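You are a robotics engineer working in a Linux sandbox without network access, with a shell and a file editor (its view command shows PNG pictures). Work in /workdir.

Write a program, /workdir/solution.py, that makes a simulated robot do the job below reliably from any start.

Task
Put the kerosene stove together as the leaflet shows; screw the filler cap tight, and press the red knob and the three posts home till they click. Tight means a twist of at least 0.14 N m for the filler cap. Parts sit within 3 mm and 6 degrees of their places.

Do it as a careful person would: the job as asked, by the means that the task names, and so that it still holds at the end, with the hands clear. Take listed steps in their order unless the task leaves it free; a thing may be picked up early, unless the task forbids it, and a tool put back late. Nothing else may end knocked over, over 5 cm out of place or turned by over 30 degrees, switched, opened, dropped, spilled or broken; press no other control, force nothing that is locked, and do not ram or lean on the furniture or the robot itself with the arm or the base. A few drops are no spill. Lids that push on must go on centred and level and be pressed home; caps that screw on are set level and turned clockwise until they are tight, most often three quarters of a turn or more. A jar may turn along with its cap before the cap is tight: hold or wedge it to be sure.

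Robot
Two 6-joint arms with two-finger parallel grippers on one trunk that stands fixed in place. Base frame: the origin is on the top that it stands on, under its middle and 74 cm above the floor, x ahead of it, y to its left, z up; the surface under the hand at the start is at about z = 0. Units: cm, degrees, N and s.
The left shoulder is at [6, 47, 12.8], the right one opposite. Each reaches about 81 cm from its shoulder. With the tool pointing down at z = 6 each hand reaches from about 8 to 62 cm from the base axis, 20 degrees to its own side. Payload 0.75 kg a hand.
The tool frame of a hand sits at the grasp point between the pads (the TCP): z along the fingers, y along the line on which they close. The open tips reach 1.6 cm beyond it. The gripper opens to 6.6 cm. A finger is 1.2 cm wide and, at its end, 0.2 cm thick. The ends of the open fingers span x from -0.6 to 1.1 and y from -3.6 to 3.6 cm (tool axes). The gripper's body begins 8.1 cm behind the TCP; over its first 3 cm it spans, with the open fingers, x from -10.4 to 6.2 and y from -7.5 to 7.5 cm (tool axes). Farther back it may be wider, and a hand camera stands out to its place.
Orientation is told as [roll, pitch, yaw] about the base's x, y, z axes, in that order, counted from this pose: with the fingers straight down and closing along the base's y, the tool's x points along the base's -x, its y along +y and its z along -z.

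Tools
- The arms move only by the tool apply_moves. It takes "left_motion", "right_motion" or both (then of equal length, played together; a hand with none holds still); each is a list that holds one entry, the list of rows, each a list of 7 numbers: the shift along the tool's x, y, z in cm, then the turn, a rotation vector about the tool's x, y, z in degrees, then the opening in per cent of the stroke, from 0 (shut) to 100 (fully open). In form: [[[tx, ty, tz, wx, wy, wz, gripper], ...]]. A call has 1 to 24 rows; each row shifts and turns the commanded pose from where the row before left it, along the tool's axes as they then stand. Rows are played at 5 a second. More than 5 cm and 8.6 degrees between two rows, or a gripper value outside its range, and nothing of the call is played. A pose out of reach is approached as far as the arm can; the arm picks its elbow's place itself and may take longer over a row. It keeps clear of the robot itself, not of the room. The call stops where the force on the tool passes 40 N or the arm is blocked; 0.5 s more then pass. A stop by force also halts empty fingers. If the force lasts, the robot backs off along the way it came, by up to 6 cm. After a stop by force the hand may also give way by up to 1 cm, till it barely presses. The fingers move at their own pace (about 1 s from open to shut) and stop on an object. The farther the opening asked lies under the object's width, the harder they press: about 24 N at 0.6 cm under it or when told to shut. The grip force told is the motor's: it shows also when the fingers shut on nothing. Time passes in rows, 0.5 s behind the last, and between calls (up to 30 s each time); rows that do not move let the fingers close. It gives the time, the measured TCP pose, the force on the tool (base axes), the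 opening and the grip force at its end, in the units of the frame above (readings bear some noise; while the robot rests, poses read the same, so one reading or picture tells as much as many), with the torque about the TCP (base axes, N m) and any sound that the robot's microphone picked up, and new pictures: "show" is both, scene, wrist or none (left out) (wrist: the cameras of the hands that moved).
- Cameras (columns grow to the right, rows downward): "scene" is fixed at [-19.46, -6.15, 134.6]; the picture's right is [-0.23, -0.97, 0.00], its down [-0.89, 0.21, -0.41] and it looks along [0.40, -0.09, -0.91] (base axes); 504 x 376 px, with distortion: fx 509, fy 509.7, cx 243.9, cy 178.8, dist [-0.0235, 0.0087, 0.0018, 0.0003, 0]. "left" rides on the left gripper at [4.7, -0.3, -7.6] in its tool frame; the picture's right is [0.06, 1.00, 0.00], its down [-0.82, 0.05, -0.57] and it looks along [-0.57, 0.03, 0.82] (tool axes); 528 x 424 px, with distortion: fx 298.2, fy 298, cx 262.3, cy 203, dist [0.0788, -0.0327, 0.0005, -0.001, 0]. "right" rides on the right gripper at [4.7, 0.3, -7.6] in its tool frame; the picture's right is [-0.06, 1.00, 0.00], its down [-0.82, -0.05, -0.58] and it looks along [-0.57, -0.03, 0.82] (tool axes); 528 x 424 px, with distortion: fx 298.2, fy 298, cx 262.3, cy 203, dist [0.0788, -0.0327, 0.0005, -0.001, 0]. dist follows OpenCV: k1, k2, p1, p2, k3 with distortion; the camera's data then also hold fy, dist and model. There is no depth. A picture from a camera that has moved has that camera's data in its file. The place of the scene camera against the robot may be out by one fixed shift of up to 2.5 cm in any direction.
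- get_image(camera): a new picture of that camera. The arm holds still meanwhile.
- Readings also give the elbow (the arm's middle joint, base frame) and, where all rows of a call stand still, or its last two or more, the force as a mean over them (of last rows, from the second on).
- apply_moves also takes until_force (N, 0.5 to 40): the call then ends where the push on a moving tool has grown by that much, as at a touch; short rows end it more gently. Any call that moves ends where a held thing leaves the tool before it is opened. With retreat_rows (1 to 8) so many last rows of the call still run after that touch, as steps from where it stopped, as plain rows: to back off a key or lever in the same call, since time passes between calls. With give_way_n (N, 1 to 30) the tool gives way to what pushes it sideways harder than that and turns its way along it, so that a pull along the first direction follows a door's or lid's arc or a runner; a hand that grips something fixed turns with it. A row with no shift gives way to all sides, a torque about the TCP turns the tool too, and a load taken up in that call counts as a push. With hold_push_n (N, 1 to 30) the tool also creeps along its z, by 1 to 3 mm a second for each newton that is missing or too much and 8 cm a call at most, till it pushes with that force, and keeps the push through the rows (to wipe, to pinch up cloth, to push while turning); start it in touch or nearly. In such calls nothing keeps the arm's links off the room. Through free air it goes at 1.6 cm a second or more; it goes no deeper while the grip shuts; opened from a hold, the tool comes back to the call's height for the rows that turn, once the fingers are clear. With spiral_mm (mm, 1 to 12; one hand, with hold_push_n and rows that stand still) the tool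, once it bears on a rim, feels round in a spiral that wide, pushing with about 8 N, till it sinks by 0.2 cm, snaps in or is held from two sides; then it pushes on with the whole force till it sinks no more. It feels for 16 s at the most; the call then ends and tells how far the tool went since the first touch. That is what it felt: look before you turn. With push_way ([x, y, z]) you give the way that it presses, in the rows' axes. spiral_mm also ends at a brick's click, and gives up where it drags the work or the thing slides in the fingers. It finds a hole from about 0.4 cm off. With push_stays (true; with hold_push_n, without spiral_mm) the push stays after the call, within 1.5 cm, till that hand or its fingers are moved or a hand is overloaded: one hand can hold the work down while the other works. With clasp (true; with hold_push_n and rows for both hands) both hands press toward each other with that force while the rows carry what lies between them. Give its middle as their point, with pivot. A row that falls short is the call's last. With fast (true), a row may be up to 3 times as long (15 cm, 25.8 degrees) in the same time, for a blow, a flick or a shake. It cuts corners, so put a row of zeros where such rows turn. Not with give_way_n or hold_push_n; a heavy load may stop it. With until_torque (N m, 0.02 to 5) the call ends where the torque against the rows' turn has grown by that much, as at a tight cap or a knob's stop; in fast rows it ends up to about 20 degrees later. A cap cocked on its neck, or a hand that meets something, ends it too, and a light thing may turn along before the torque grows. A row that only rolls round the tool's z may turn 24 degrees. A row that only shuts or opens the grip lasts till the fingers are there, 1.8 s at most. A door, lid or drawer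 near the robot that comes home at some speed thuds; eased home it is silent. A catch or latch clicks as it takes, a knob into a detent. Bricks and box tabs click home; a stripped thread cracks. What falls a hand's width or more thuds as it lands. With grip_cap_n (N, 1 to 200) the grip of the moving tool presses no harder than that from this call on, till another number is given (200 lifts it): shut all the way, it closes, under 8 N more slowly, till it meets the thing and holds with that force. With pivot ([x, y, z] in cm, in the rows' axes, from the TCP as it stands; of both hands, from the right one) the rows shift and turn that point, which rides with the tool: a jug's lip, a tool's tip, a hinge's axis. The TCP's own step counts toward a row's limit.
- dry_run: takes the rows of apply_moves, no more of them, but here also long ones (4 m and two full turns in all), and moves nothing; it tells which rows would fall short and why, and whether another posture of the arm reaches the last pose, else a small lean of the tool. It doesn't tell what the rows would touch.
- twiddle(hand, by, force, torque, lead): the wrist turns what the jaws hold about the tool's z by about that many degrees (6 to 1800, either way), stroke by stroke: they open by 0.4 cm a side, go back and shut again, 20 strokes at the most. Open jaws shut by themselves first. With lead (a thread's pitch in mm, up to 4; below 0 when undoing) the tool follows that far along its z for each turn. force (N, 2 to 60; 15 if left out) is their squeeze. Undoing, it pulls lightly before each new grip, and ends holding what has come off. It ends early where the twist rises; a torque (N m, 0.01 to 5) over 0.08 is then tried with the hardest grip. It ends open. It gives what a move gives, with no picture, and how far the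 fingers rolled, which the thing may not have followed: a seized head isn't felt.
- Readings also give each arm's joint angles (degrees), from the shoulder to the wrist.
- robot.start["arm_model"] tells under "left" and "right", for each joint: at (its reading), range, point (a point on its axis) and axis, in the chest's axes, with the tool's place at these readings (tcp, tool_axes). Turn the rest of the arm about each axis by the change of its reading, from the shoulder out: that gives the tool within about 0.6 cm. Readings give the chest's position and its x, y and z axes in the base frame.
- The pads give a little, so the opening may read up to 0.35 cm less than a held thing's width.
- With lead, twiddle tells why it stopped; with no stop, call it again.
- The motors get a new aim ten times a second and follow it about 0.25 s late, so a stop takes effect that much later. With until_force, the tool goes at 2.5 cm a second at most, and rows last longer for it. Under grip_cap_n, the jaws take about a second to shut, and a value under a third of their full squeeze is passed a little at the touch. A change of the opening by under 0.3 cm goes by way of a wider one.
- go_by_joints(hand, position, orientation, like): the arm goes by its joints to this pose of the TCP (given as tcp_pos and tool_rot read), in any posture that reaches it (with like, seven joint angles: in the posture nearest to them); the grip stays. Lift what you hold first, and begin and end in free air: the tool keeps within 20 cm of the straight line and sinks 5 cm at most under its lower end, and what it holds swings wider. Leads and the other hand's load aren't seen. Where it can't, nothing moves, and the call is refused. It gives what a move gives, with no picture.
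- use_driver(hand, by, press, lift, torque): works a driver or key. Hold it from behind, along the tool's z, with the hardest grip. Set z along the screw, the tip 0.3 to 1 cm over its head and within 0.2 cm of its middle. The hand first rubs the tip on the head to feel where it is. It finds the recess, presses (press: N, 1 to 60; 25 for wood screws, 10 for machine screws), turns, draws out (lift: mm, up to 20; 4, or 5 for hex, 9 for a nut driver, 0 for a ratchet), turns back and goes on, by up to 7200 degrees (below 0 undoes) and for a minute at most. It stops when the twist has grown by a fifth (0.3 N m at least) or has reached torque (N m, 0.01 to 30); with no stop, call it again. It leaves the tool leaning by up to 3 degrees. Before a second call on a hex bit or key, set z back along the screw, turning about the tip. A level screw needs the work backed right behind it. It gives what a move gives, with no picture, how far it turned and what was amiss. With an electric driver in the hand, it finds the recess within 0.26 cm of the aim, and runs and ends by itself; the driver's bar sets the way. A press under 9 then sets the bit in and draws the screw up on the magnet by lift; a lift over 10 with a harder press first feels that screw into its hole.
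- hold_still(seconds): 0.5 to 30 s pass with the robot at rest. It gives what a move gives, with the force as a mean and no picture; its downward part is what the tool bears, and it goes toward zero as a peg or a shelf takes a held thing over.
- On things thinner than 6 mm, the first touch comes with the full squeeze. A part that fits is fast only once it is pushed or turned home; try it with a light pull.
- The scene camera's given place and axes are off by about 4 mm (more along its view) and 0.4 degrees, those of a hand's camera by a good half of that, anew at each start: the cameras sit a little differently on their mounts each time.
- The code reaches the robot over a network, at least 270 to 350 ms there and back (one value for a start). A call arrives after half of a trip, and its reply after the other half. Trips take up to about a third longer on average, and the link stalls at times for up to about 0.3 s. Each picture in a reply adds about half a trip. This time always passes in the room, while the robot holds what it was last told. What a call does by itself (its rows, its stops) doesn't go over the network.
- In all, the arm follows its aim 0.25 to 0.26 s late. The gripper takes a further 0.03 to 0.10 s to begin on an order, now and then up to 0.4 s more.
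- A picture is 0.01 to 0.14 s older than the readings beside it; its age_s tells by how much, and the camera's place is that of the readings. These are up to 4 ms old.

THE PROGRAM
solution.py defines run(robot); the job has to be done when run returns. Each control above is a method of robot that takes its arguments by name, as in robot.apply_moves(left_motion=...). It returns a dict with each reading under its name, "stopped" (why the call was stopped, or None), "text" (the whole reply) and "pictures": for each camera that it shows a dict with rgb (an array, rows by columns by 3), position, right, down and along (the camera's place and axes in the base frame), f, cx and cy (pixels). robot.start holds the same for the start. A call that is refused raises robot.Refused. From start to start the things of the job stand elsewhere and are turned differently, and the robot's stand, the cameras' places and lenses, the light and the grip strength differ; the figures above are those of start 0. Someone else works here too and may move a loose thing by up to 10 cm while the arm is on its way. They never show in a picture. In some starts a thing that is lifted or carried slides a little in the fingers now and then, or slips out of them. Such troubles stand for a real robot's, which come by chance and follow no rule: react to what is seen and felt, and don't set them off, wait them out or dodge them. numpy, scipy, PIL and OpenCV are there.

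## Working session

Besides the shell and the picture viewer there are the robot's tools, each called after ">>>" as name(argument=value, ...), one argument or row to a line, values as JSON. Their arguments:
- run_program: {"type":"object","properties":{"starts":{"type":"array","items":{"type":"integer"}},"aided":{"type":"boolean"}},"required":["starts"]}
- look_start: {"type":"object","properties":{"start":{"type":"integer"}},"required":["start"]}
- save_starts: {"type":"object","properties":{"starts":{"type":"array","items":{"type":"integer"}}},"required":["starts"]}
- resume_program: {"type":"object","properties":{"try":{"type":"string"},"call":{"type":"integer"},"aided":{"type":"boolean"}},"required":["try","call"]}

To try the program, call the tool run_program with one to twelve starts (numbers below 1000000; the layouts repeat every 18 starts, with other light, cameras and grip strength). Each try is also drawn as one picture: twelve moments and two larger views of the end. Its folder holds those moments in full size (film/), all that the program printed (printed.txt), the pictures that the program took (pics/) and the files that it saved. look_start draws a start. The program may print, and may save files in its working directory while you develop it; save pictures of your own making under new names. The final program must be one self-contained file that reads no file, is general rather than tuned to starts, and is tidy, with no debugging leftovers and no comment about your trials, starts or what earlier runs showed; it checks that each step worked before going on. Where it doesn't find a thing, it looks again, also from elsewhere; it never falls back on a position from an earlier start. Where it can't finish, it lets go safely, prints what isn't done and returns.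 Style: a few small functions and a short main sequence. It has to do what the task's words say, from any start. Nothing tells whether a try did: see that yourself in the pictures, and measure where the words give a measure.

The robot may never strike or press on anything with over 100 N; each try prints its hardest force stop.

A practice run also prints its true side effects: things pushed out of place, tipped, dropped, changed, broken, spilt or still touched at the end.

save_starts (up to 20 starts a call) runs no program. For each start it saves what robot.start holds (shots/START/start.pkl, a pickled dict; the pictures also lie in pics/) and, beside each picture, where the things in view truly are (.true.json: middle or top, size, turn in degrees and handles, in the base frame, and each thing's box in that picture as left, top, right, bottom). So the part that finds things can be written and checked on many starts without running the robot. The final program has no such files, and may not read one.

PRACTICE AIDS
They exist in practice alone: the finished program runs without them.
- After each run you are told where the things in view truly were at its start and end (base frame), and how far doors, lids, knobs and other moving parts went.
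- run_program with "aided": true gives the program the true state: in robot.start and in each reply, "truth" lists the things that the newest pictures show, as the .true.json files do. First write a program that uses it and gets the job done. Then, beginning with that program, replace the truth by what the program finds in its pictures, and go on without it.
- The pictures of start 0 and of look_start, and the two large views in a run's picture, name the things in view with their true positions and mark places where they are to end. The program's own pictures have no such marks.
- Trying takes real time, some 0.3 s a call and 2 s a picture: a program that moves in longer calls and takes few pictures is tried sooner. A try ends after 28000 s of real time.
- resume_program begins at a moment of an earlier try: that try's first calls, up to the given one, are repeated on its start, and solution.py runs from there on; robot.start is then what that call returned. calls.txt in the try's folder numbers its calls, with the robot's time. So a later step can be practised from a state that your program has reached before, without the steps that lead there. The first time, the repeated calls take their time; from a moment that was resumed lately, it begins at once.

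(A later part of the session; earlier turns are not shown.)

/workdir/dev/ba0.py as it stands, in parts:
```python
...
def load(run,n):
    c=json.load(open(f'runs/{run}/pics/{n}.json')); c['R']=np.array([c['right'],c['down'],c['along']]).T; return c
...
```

```bash
cd /workdir && grep -v "^\[[0-9 ]*\]    play" runs/008_start12/log.txt | grep -v "travel\|  view" | cut -c1-230 | sed -n '191,420p' | grep -v "\] view\|\] trim\|\] tank 0\|closed"
```

```text
[186 384] load 0.58 40 [ 0.   -0.03  0.01  0.15  0.05 -0.09]
[189 388] hover rel [ 0.02  0.05  1.92 -0.02 -0.08  0.08] F [-0.7, -0.4, -0.7] M [-0.05, 0.05, -0.02] w 1.06
[190 390] down 0.95 rel [ 0.08  0.    1.01 -0.03 -0.31  0.15] F [0.6, 0.0, 2.0] M [-0.06, 0.05, 0.02] w 1.06
[191 392] down -0.40 rel [ 0.03 -0.08 -0.24  0.08 -0.26  0.28] F [-2.7, -3.3, 6.0] M [-0.14, 0.13, 0.03] w 1.06
[192 393] down -0.74 rel [ 0.04 -0.11 -0.27 -0.03 -0.56  0.25] F [-4.8, -5.0, 13.6] M [-0.16, 0.2, -0.01] w 1.06
[194 396] opened rel [ 0.08  0.07 -0.47  0.71 -0.71  0.36] F [0.9, 0.0, -1.5] M [0.02, 0.02, 0.04] w 1.86
[197 400] tank after 0.52 755 [ 0.02  0.02 -0.01 -0.04  0.02 -0.01]
[197 400] part after 0.6 57 [-0.02 -0.01 -0.27  0.3  -0.64  0.  ]
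[197 400] truth [('stove tank', [33.0, -28.0, 4.3], [0.0, 8.6], 0, -90.0), ('wick tube', [16.6, 4.0, 3.1], [0.5, 5.6], 0, 74.0), ('wick tube', [30.1, -29.7, 7.6], [5.0, 10.1], 0, 33.0), ('wick tube', [33.1, -24.5, 7.6], [5.0, 10.1
[197 400] CHECKPOINT 197 tube
[197 400] grasp tube cost 2.81 lean 0.0 heading 73.34 [17.49  3.65  0.5 ]
[200 410] rack 0.63 156 [19.59 -4.86 -0.02] -16.57
[200 410] found 0.53 57 [-0.01 -0.   -0.   -0.19 -0.36  0.  ]
[202 414] at grip [ 0.04  0.18  0.33 -0.24  0.31 -0.08]
[207 426] load 0.38 21 [ 0.    0.    0.01 -0.1  -0.95 -0.01]
[209 429] load 0.48 21 [ 0.02  0.    0.01  0.03 -0.53 -0.  ]
[212 433] hover rel [-0.13  0.04  2.08  0.07 -0.47  0.02] F [-2.1, -1.7, 0.2] M [-0.04, 0.02, 0.03] w 1.06
[213 435] down 0.95 rel [-0.06  0.03  0.99  0.21 -0.19  0.08] F [0.9, 0.5, 2.2] M [-0.06, 0.02, -0.01] w 1.06
[214 437] down -0.40 rel [-0.06  0.02 -0.26  0.15 -0.21  0.07] F [-0.4, 0.3, 7.5] M [-0.03, 0.09, -0.02] w 1.06
[215 438] down -0.76 rel [ 0.04 -0.03 -0.29  0.04 -0.41  0.08] F [-2.4, -0.8, 12.5] M [-0.09, 0.13, 0.0] w 1.06
[217 442] opened rel [-0.07  0.03 -0.65  0.37  0.18  0.07] F [-0.7, -1.7, -0.7] M [0.06, -0.03, 0.06] w 1.95
[220 446] tank after 0.58 772 [ 0.02  0.01 -0.02 -0.02  0.01  0.03]
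[220 446] part after 0.51 58 [-0.02  0.   -0.12  0.07 -0.66 -0.  ]
[220 446] truth [('stove tank', [33.0, -28.0, 4.3], [0.0, 8.6], 0, -90.0), ('wick tube', [36.0, -29.7, 7.6], [5.0, 10.1], 0, 60.0), ('wick tube', [30.1, -29.7, 7.6], [5.0, 10.1], 0, 33.0), ('wick tube', [33.1, -24.5, 7.6], [5.0, 1
[220 446] CHECKPOINT 220 plate
[220 446] grasp plate cost 4.05 lean 0.0 heading -4.0 [ 43.3 -10.    0. ]
[222 452] found 0.57 497 [ 0.69 -0.61  0.03 -0.01  0.01 -0.39]
[224 456] at grip [ 0.05  0.02  0.14 -0.07  0.1  -0.02]
[229 466] load 0.42 331 [-0.01  0.   -0.05  0.13 -0.27 -0.1 ]
[231 469] load 0.46 327 [ 0.02  0.   -0.06  0.58 -0.36  0.17]
[232 471] hover rel [-0.04  0.01  2.22  1.15 -1.69 -0.07] F [-0.2, -1.2, -2.5] M [-0.02, -0.01, -0.05] w 4.03
[233 472] down 1.25 rel [ 0.03  0.06  1.3   1.17 -1.68 -0.1 ] F [0.0, -0.1, -1.0] M [0.01, 0.02, 0.0] w 4.03
[234 474] down -0.40 rel [ 0.09  0.09  0.15  1.29 -1.83 -0.11] F [-1.8, -1.2, 14.0] M [-0.28, 0.16, -0.03] w 4.03
[236 478] opened rel [-0.03  0.05 -0.02  1.11 -1.48 -0.11] F [-0.7, -0.6, -1.1] M [0.04, -0.02, -0.01] w 4.54
[239 482] tank after 0.53 360 [ 0.    0.04 -0.   -0.01 -0.01  0.05]
[239 482] part after 0.6 461 [ 0.06  0.06  0.14 -0.55  0.62 -0.32]
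[239 482] truth [('stove tank', [33.0, -28.0, 4.3], [0.0, 8.6], 0, -90.0), ('burner plate', [33.1, -27.9, 9.6], [8.6, 10.6], 0, -90.0)]
[239 482] CHECKPOINT 239 shield
[239 482] grasp shield cost 0.12 lean 8.0 heading -33.0 [ 20.3 -63.4   0. ]
[241 490] found 0.68 123 [ 0.08 -0.15 -0.02  0.02 -0.    0.  ]
[243 493] at grip [-0.28 -0.06 -0.18  0.17 -0.3  -0.13]
[248 505] load 0.63 48 [-0.04  0.06 -0.05 -0.81 -0.06 -0.2 ]
[250 508] load 0.7 50 [-0.03  0.03  0.01 -0.58 -0.83 -0.39]
[253 512] hover rel [-0.05  0.03  1.01  0.6  -0.73  0.05] F [-1.0, -0.3, -2.1] M [0.08, 0.11, 0.04] w 0.24
[254 514] down -0.40 rel [ 0.2   0.15 -0.09  0.6  -1.23  0.26] F [-1.8, 1.2, 7.5] M [-0.26, 0.03, -0.07] w 0.24
[256 517] opened rel [ 0.11  0.23 -0.23  0.81 -1.04  0.38] F [-1.1, 0.7, -1.7] M [-0.01, 0.01, -0.03] w 0.9
[259 521] tank after 0.47 566 [-0.08  0.03 -0.03  0.01  0.01 -0.24]
[259 521] part after 0.63 117 [-0.04 -0.08  0.26 -0.17 -0.1   0.  ]
[259 521] truth [('stove tank', [33.0, -28.0, 4.3], [0.0, 8.6], 0, -90.0), ('heat shield', [33.1, -28.0, 11.9], [8.9, 14.9], 0, 163.0)]
[259 521] CHECKPOINT 259 wide sleeve
[259 521] grasp wide sleeve cost 2.5 lean 8.0 heading -14.0 [ 41.7 -68.2   0. ]
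[261 529] found 0.66 235 [ 0.03 -0.6  -0.05  0.04  0.01  0.  ]
[263 533] at grip [-0.07 -0.16 -0.23 -0.03 -0.28  0.16]
[268 544] load 0.61 105 [-0.08  0.01  0.04 -0.11  0.88 -1.12]
[270 547] load 0.59 105 [-0.    0.    0.01 -0.07 -0.09 -0.05]
[272 550] hover rel [-0.01 -0.03  1.15 -0.18  0.29  0.15] F [-0.9, 0.4, -2.2] M [-0.04, 0.07, -0.06] w 0.16
[273 552] down -0.40 rel [ 0.22  0.13  0.16  0.09 -0.24 -0.01] F [-3.9, -2.8, 14.0] M [-0.31, -0.03, -0.16] w 0.18
[275 555] opened rel [ 0.06  0.27 -0.1   0.42  0.14  0.14] F [-1.5, -1.5, -1.3] M [0.01, -0.01, 0.01] w 0.94
[278 559] tank after 0.43 456 [-0.01 -0.09  0.03  0.01 -0.01  1.22]
[278 559] part after 0.75 225 [ 0.05 -0.    0.1  -0.01  0.3  -0.  ]
[278 559] truth [('stove tank', [33.0, -28.0, 4.3], [0.0, 8.6], 0, -90.0), ('wide sleeve', [33.2, -27.9, 12.5], [8.9, 16.1], 0, -165.0)]
[278 559] CHECKPOINT 278 narrow sleeve
[278 559] grasp narrow sleeve cost 3.19 lean 16.0 heading 81.0 [37.9  3.1  0. ]
[280 567] found 0.58 175 [-0.6  -0.9   0.   -0.01 -0.01 -0.  ]
[282 570] at grip [ 0.19 -0.11  0.16  0.04  0.05  0.1 ]
[287 582] load 0.72 147 [-0.02 -0.02  0.01 -0.17 -0.12  0.11]
[289 585] load 0.74 148 [-0.01 -0.01  0.01 -0.09  0.11  0.06]
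[290 587] hover rel [0.01 0.03 2.34 0.03 0.42 0.09] F [-1.0, 0.0, -0.6] M [0.0, -0.05, 0.02] w 4.7
[291 589] down 1.20 rel [0.14 0.16 1.28 0.22 0.33 0.33] F [0.2, 0.8, 1.7] M [0.01, 0.07, -0.04] w 4.7
[292 591] down -0.40 rel [ 0.47  0.18  0.02  0.11 -0.14  0.52] F [-2.2, -2.1, 10.9] M [-0.25, 0.15, -0.01] w 4.7
[294 594] opened rel [ 0.37  0.08 -0.13 -0.16  0.07  0.45] F [-1.1, -2.3, -1.3] M [0.05, -0.03, 0.03] w 5.5
[297 598] tank after 0.68 325 [ 0.07  0.05  0.08 -0.   -0.02 -5.24]
[297 598] part after 0.79 156 [ 0.03  0.06 -0.02 -0.74  0.58  0.  ]
[297 598] truth [('stove tank', [33.0, -28.0, 4.3], [0.0, 8.6], 0, -90.0), ('narrow sleeve', [33.4, -27.8, 12.5], [8.9, 16.1], 0, 45.0)]
[297 598] CHECKPOINT 297 spreader
[297 598] grasp spreader cost 2.41 lean 24.0 heading 61.0 [ 50.  -33.9   0. ]
[299 606] found 0.57 108 [-0.54 -0.6  -0.01 -0.   -0.    0.  ]
[301 610] at grip [ 0.09 -0.24 -0.1   0.49 -0.26 -0.22]
[307 623] load 0.48 87 [-0.01 -0.02 -0.03  0.05  0.56 -0.02]
[309 626] load 0.54 87 [-0.   -0.   -0.01 -0.01 -0.47  0.01]
[312 630] hover rel [ 0.02 -0.01  1.2  -0.68 -0.59  0.  ] F [-0.1, 0.5, 0.7] M [-0.01, -0.03, -0.03] w 1.47
[313 632] down -0.40 rel [ 0.52  0.07  0.38 -0.11 -2.11  0.13] F [0.1, 0.7, 12.0] M [-0.02, 0.09, 0.01] w 1.47
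[315 635] opened rel [ 0.49  0.1   0.33 -0.11 -2.11  0.13] F [-0.9, 0.8, 0.8] M [0.06, 0.05, 0.0] w 2.27
[318 639] tank after 0.81 154 [-0.38 -0.07  0.02 -0.01 -0.01 -0.  ]
[318 639] part after 0.66 59 [ 0.01  0.1  -0.   -0.29 -0.69  0.  ]
[318 639] truth [('stove tank', [33.0, -28.0, 4.3], [0.0, 8.6], 0, -90.0), ('flame spreader', [33.4, -27.8, 16.6], [15.4, 17.8], 0, 41.0)]
[318 639] CHECKPOINT 318 post
[318 639] grasp post cost 0.28 lean 8.0 heading 58.43 [ 22.67 -12.04   0.5 ]
[320 645] rack 0.55 478 [19.48 -5.05 -0.03] -15.75
[320 645] found 0.54 113 [-0.    0.    0.   -0.03 -0.13  0.  ]
[322 649] at grip [-0.05 -0.22  0.21 -0.06 -0.26 -0.23]
[327 660] load 0.43 97 [-0.02 -0.   -0.   -0.49 -1.89  0.12]
[329 662] load 0.45 86 [ 0.   -0.    0.   -0.06  0.12  0.01]
[329 662] hover rel [ 0.   -0.05  1.72 -0.25 -0.03  0.08] F [1.2, 0.1, 0.6] M [-0.02, 0.04, 0.07] w 1.07
[330 665] down 0.45 rel [ 0.62 -0.12  1.02 -0.49 -1.22  0.06] F [1.1, 1.5, 11.4] M [-0.09, 0.13, 0.01] w 1.09
[331 667] down -0.70 rel [ 2.02 -0.22  0.88 -1.2  -4.21  0.21] F [1.6, 3.5, 18.4] M [0.0, 0.15, 0.01] w 1.09
[333 670] opened rel [ 1.74 -0.18  0.18 -0.95 -3.22  0.25] F [0.7, 0.1, -1.9] M [-0.04, 0.03, 0.01] w 1.89
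[336 674] tank after 0.28 40 [ 0.3   1.18  0.   -0.    0.   -3.96]
[336 674] part after 0.2 118 [-0.   -0.01  0.01 -0.35 -0.05 -0.  ]
[336 674] truth [('stove tank', [33.0, -28.0, 4.3], [0.0, 8.6], 0, -90.0), ('steel post', [25.1, -0.1, 7.2], [0.5, 13.8], 0, 75.0), ('steel post', [23.6, -5.9, 7.2], [0.5, 13.8], 0, 75.0), ('steel post', [45.4, -14.5, 0.6], [-0.1,
[336 674] CHECKPOINT 336 post
[336 674] grasp post cost 0.39 lean 8.0 heading 74.25 [24.29 -6.4   0.5 ]
[338 679] rack 0.57 340 [19.45 -5.08 -0.02] -15.77
[338 679] found 0.54 113 [-0.   -0.01 -0.   -0.07 -0.12  0.  ]
[340 682] at grip [-0.09 -0.16  0.15 -0.11 -0.06 -0.16]
[345 693] load 0.64 97 [ 0.02 -0.01 -0.01 -0.58 -0.37  0.14]
[347 696] load 0.69 96 [ 0.01  0.    0.01  0.07 -0.07 -0.02]
[350 700] hover rel [-0.05 -0.03  1.61 -0.75  0.29 -0.19] F [-0.1, -0.9, -1.7] M [0.05, -0.01, 0.06] w 1.07
[351 702] down 0.45 rel [ 0.47  0.28  0.93 -0.18 -0.54 -0.33] F [0.5, 1.7, 12.1] M [-0.2, 0.07, 0.02] w 1.07
[352 704] down -0.70 rel [ 2.06  0.53  0.72  0.67 -3.38 -0.65] F [3.7, 1.8, 19.6] M [-0.32, -0.11, 0.05] w 1.09
[354 707]   >> apply_moves heard: thud
[354 707] opened rel [ 1.77  0.41  0.35  0.5  -2.86 -0.58] F [-0.3, 0.9, -1.4] M [0.05, 0.03, 0.02] w 1.87
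[357 711] tank after 0.44 976 [-0.04 -0.06  0.08 -0.05  0.04  4.17]
[357 711] part after 0.1 85 [ 0.   -0.    0.03  0.03  0.38  0.  ]
[357 711] truth [('stove tank', [33.0, -28.0, 4.3], [0.0, 8.6], 0, -90.0), ('steel post', [25.1, -0.1, 7.2], [0.5, 13.8], 0, 75.0), ('steel post', [24.6, -16.7, 0.6], [-0.1, 1.3], 90, 134.0), ('steel post', [45.4, -14.5, 0.6], [-0
[357 711] CHECKPOINT 357 post
[357 711] grasp post cost 0.47 lean 8.0 heading 74.23 [25.89 -0.66  0.5 ]
[359 718] rack 0.6 196 [19.42 -5.02 -0.01] -15.96
[359 718] found 0.52 113 [ 0.   -0.   -0.   -0.05 -0.07  0.  ]
[361 721] at grip [-0.12 -0.27  0.18  0.2  -0.01  0.26]
[366 734] load 0.59 96 [-0.05 -0.01 -0.03 -0.34 -0.63  0.07]
[368 736] load 0.61 97 [-0.    0.   -0.01  0.05 -0.05 -0.01]
[371 741] hover rel [ 0.04  0.01  1.56  0.23 -0.39  0.02] F [3.0, 0.7, -0.5] M [-0.08, 0.04, 0.05] w 1.07
[372 743] down 0.45 rel [ 0.17  0.02  0.48  0.24 -0.59  0.11] F [-0.1, 0.6, 1.2] M [-0.05, 0.06, -0.04] w 1.07
[373 744]   >> apply_moves heard: snap
[373 744] down -0.70 rel [ 0.36  0.09 -0.25  0.34 -0.8   0.09] F [-4.7, -1.6, 14.3] M [-0.09, 0.24, 0.02] w 1.07
[374 746] down -0.75 rel [ 0.39  0.09 -0.25  0.34 -0.9   0.2 ] F [-5.0, -2.4, 14.8] M [-0.09, 0.21, -0.03] w 1.07
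```

```bash
cd /workdir && cat ov.py && ls runs/008_start12/ov | wc -l && ls start0/pics
```

```text
import sys,cv2,numpy as np
# ov.py run scale ncols n... -> v/a.png   (n may be run:n)
run=sys.argv[1]; s=float(sys.argv[2]); n=int(sys.argv[3]); ims=[]
for a in sys.argv[4:]:
    if ':' in a: run,a=a.split(':')
    lo,_,hi=a.partition('-')
    for k in range(int(lo),int(hi or lo)+1):
        im=cv2.imread(f'/workdir/runs/{run}/ov/{k:03d}.jpg')
        if im is not None: ims.append(cv2.resize(im,(int(1056*s),int(848*s)),interpolation=cv2.INTER_AREA))
while len(ims)%n: ims.append(ims[0]*0)
cv2.imwrite('/workdir/v/a.png',np.vstack([np.hstack(ims[i:i+n]) for i in range(0,len(ims),n)]))
93
000_left.json
000_left.png
000_right.json
000_right.png
000_scene.json
000_scene.png
```

```bash
cd /workdir && grep "view" runs/008_start12/log.txt | sed -n '49,93p' | tr '\n' ';'; python3 ov.py 008_start12 0.5 3 50 51 55 56 60 61 65 66 70 ; cp v/a.png v/b.png; python3 ov.py 008_start12 0.5 3 71 72 73 75 76 77 78 80 81; tail -32 runs/008_start12/log.txt | grep -v "  play" | cut -c1-300
```

```text
[222 452] view 49 pre plate 0.57;[229 466] view 50 hover plate 0.00;[231 469] view 51 hover plate 0.36;[235 476] view 52 pressed;[239 482] view 53 after;[241 490] view 54 pre shield 0.68;[248 505] view 55 hover shield 0.42;[250 508] view 56 hover shield 0.39;[255 515] view 57 pressed;[259 521] view 58 after;[261 529] view 59 pre wide sleeve 0.66;[268 544] view 60 hover wide sleeve 0.43;[270 547] view 61 hover wide sleeve 0.42;[274 553] view 62 pressed;[278 559] view 63 after;[280 567] view 64 pre narrow sleeve 0.58;[287 582] view 65 hover narrow sleeve 0.50;[289 585] view 66 hover narrow sleeve 0.46;[293 592] view 67 pressed;[297 598] view 68 after;[299 606] view 69 pre spreader 0.57;[307 623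] view 70 hover spreader 0.35;[309 626] view 71 hover spreader 0.31;[314 633] view 72 pressed;[318 639] view 73 after;[320 645] view 74 pre post 0.54;[327 660] view 75 hover post 0.29;[329 662] view 76 hover post 0.37;[332 668] view 77 pressed;[336 674] view 78 after;[338 679] view 79 pre post 0.54;[345 693] view 80 hover post 0.26;[347 696] view 81 hover post 0.33;[353 705] view 82 pressed;[357 711] view 83 after;[359 718] view 84 pre post 0.52;[366 734] view 85 hover post 0.45;[368 736] view 86 hover post 0.44;[375 747] view 87 pressed;[379 753] view 88 after;[381 759] view 89 pre ring 0.61;[389 778] view 90 hover ring 0.41;[391 780] view 91 hover ring 0.42;[394 785] view 92 pressed;[398 791] view 93 after;[383 763] at grip [-0.22 -0.14  0.05 -0.15 -0.42 -0.06]
[384 765] closed 5.17 33.2 moved [ 0.07 -0.03  0.1  -0.04  0.31 -0.19]
[385 767] travel [12.01  9.04  5.7   3.35  1.42  1.2   1.34  1.54] gap 3.05
[389 778] load 0.58 136 [-0.07  0.04 -0.08 -0.5  -0.48  0.1 ]
[389 778] tank 0.41 458 [-0.07  0.    0.01 -0.    0.03  0.03]
[389 778] view 90 hover ring 0.41
[391 780] load 0.6 134 [ 0.01  0.01 -0.02  0.07 -0.02 -0.05]
[391 780] tank 0.42 396 [ 0.02 -0.03  0.    0.01  0.03  0.31]
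[391 780] view 91 hover ring 0.42
[391 780] trim [-0.01 -0.02  0.02] tilt [-0.16  0.24] z 1.15
[391 780] hover rel [ 0.01  0.02  1.15 -0.16  0.24 -0.31] F [3.9, 1.1, -2.6] M [0.03, -0.27, -0.08] w 5.15
[392 782] down 0.55 rel [ 0.03  0.08  0.55 -0.06  0.03 -0.39] F [1.8, 1.9, 0.3] M [-0.16, -0.14, -0.07] w 5.15
[393 784] down -0.40 rel [ 0.07  0.12 -0.32  0.03 -0.27 -0.46] F [0.2, 0.4, 0.6] M [-0.17, -0.16, -0.12] w 5.15
[394 785] view 92 pressed
[395 787] opened rel [-0.09  0.15 -0.22 -0.05  0.12 -0.41] F [-0.5, -0.2, -1.1] M [-0.04, 0.01, 0.05] w 5.76
[398 791] tank after 0.19 474 [ 0.81 -0.42 -0.   -0.   -0.    0.47]
[398 791] part after 0.1 172 [-0.04 -0.   -0.13 -0.09  0.33  0.02]
[398 791] view 93 after
[398 791] truth [('stove tank', [33.1, -28.0, 4.3], [0.0, 8.6], 0, -90.0), ('pot ring', [33.6, -25.0, 14.3], [5.1, 23.6], 41, 39.0)]
[398 791] real 666.5 cpu 45.06
```

View /workdir/v/b.png

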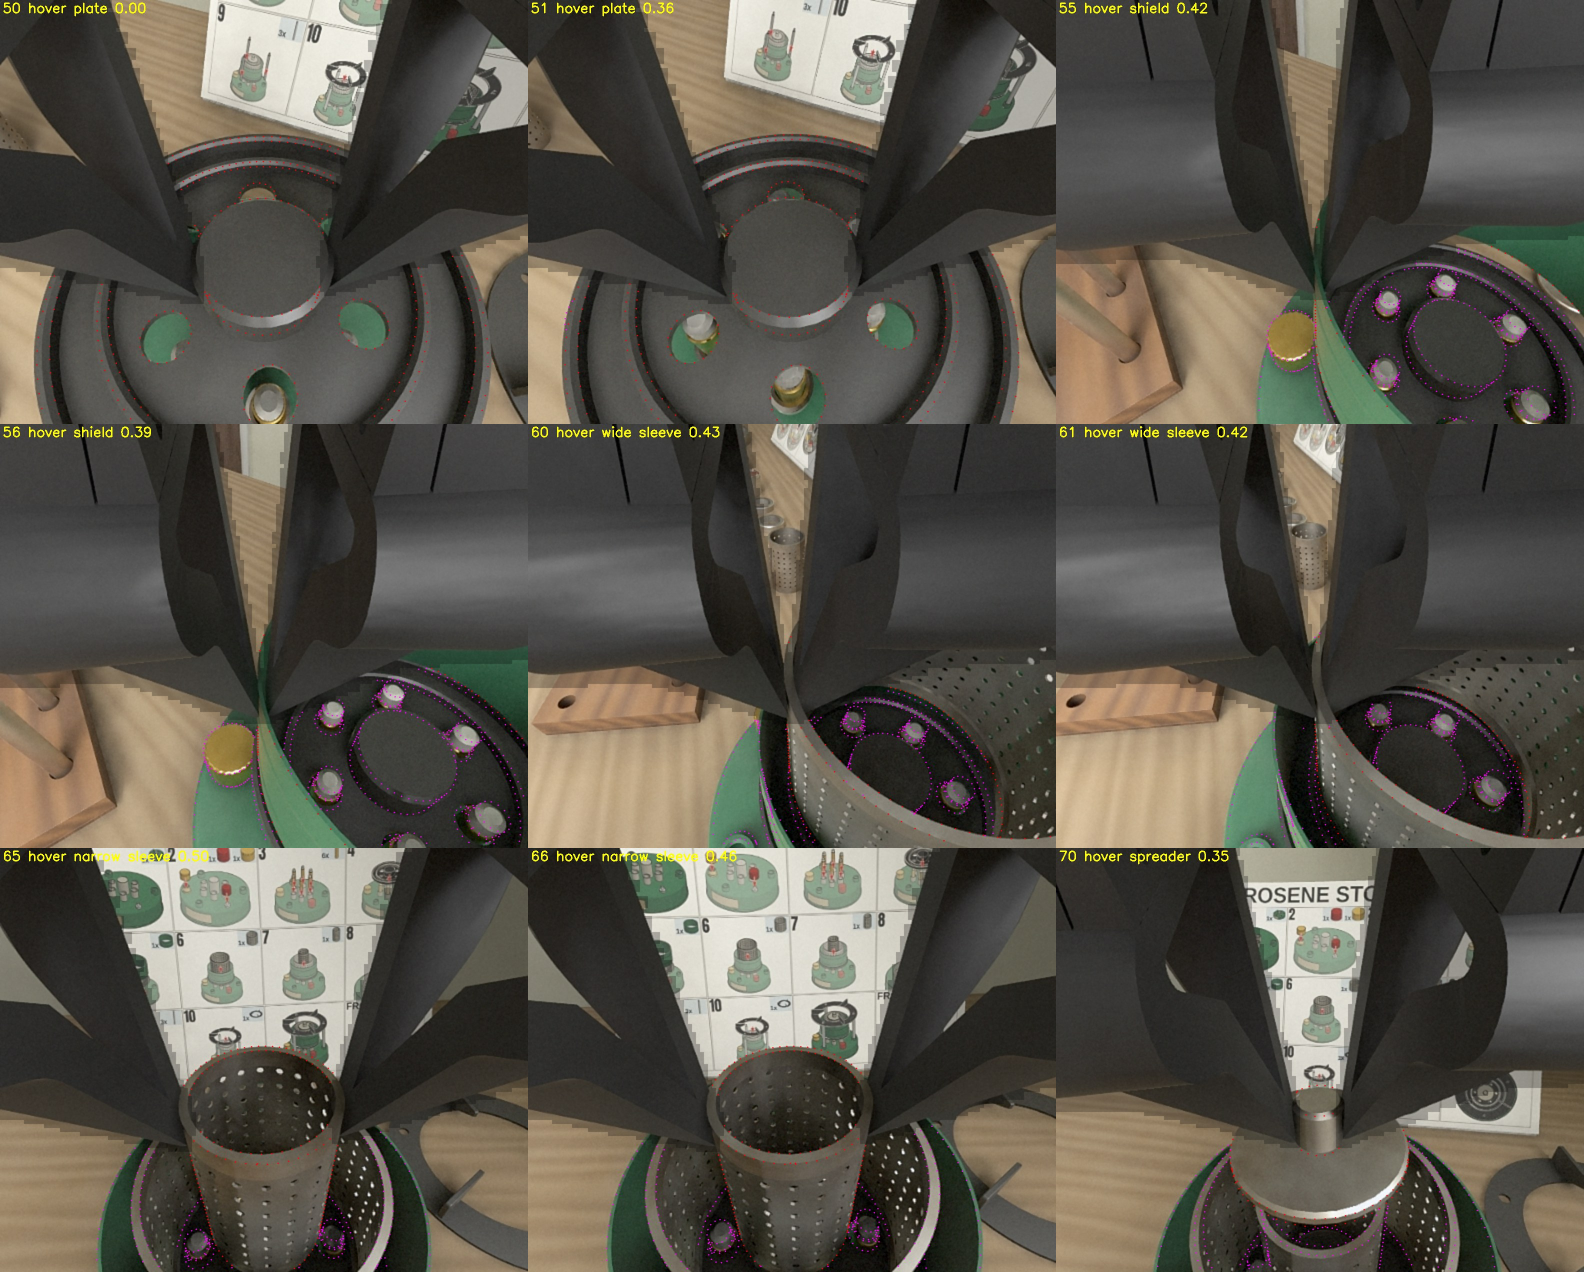

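View /workdir/v/a.png

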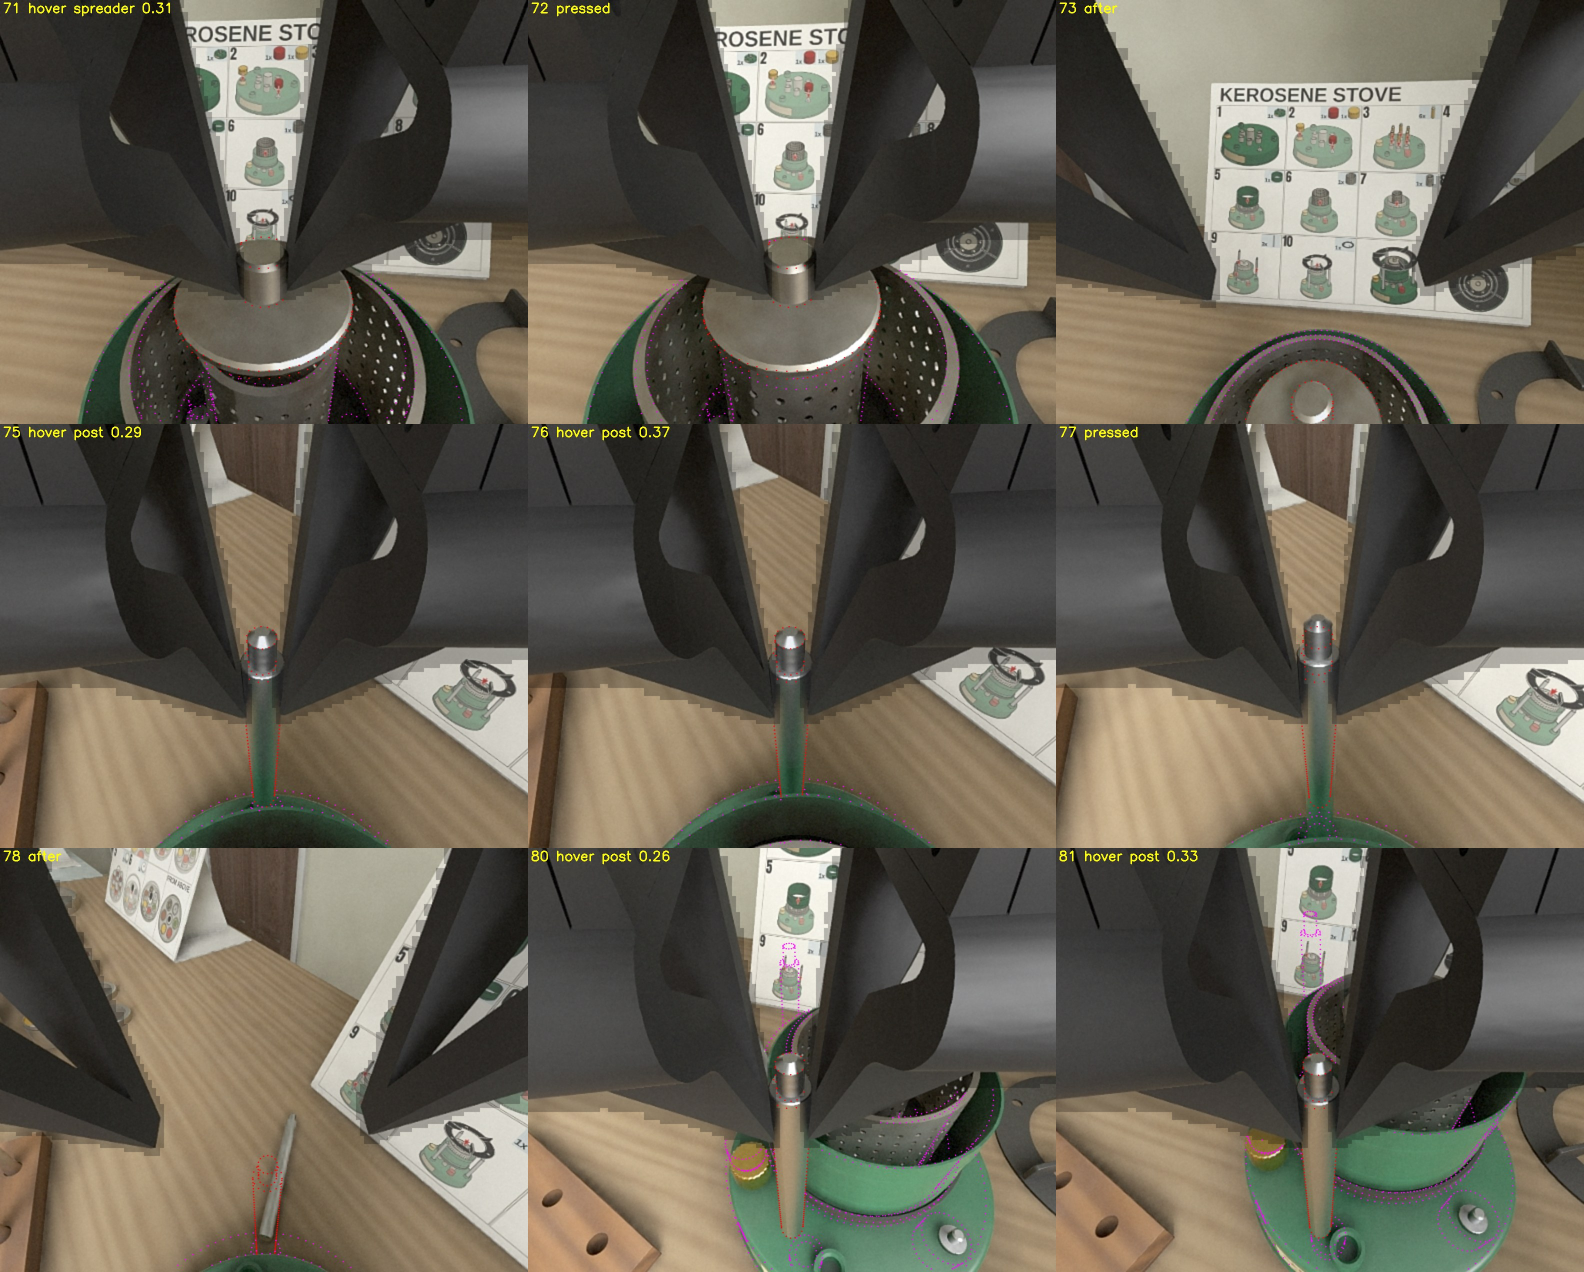

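```bash
cd /workdir && python3 - <<'E'
import pickle,numpy as np,cv2,json
ims=[]
for s in range(18):
    st=pickle.load(open(f'shots/{s}/start.pkl','rb'))
    p=st['pictures']['scene']
    T=json.load(open(f'shots/{s}/pics/000_scene.true.json')); T=T if isinstance(T,list) else T.get('things',T)
    print(s,st['left_tcp_pos'],st['right_tcp_pos'],st['right_tool_rot'],np.round(p['position']),round(p['f']),p['rgb'].shape[:2])
    if s in (0,1,2,3,5,7,8,10,11,14,16,17): ims.append(cv2.resize(p['rgb'][...,::-1],(504,376)))
cv2.imwrite('v/a.png',np.vstack([np.hstack(ims[i:i+3]) for i in range(0,12,3)]))
E
grep -rl dry_run runs/*/calls.txt | head; grep -h -A3 "dry" runs/003_start9/printed.txt | head -20
```

```text
0 [28.81, 0.16, 22.69] [27.58, -31.6, 33.99] [-0.7, 0.8, 0.0] [-19.  -6. 135.] 509 (376, 504)
1 [39.41, 47.18, 20.21] [32.96, -48.42, 32.51] [0.1, 0.9, 0.0] [  0. -26. 126.] 509 (376, 504)
2 [39.45, 46.9, 20.24] [26.46, -37.25, 35.9] [-0.2, 0.9, 0.1] [-51.  83. 106.] 509 (376, 504)
3 [39.54, 46.88, 27.75] [32.0, -37.39, 28.53] [-0.4, 1.0, 0.2] [ -5.  15. 111.] 396 (376, 504)
4 [39.66, 47.11, 30.14] [36.29, -41.98, 30.89] [-0.3, 1.1, 0.1] [  1.   9. 122.] 397 (376, 504)
5 [39.55, 46.84, 25.0] [34.43, -40.84, 25.66] [-0.2, 1.1, 0.1] [-18. -11. 114.] 420 (376, 504)
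6 [39.63, 47.16, 29.16] [34.79, -41.61, 29.84] [-0.3, 1.0, 0.1] [  1.  12. 119.] 392 (376, 504)
7 [39.48, 47.2, 20.23] [39.45, -46.89, 20.19] [-0.1, 1.1, 0.3] [  4.  17. 117.] 422 (376, 504)
8 [39.42, 46.85, 20.16] [33.64, -43.77, 33.59] [-0.2, 0.9, 0.1] [ -0.  20. 118.] 509 (376, 504)
9 [39.49, 47.14, 20.26] [39.43, -46.87, 20.2] [-0.1, 1.2, 0.0] [  5.   5. 118.] 409 (376, 504)
10 [39.56, 46.88, 26.92] [34.36, -33.18, 27.59] [-0.3, 1.0, 0.2] [  8. -22. 121.] 509 (376, 504)
11 [39.44, 46.84, 20.22] [24.82, -33.7, 34.92] [-0.5, 0.8, 0.2] [  4.   4. 120.] 428 (376, 504)
12 [39.39, 46.93, 20.21] [27.28, -38.2, 33.43] [-0.3, 0.9, 0.1] [  3.   2. 126.] 415 (376, 504)
13 [39.47, 47.11, 20.19] [29.0, -41.24, 34.79] [-0.3, 0.9, 0.1] [-20.  -4. 116.] 433 (376, 504)
14 [39.5, 47.1, 20.23] [39.43, -47.11, 20.17] [0.1, 1.2, 0.1] [ -3.  -2. 118.] 406 (376, 504)
15 [39.54, 46.98, 25.3] [34.52, -41.54, 26.11] [-0.3, 1.1, 0.1] [ -5.   2. 115.] 393 (376, 504)
16 [39.51, 47.2, 22.29] [37.23, -37.37, 23.01] [-0.4, 1.0, 0.0] [ -9.  -7. 122.] 440 (376, 504)
17 [39.62, 47.18, 29.4] [30.07, -43.52, 30.19] [-0.2, 0.9, 0.0] [  0.  24. 116.] 496 (376, 504)
```

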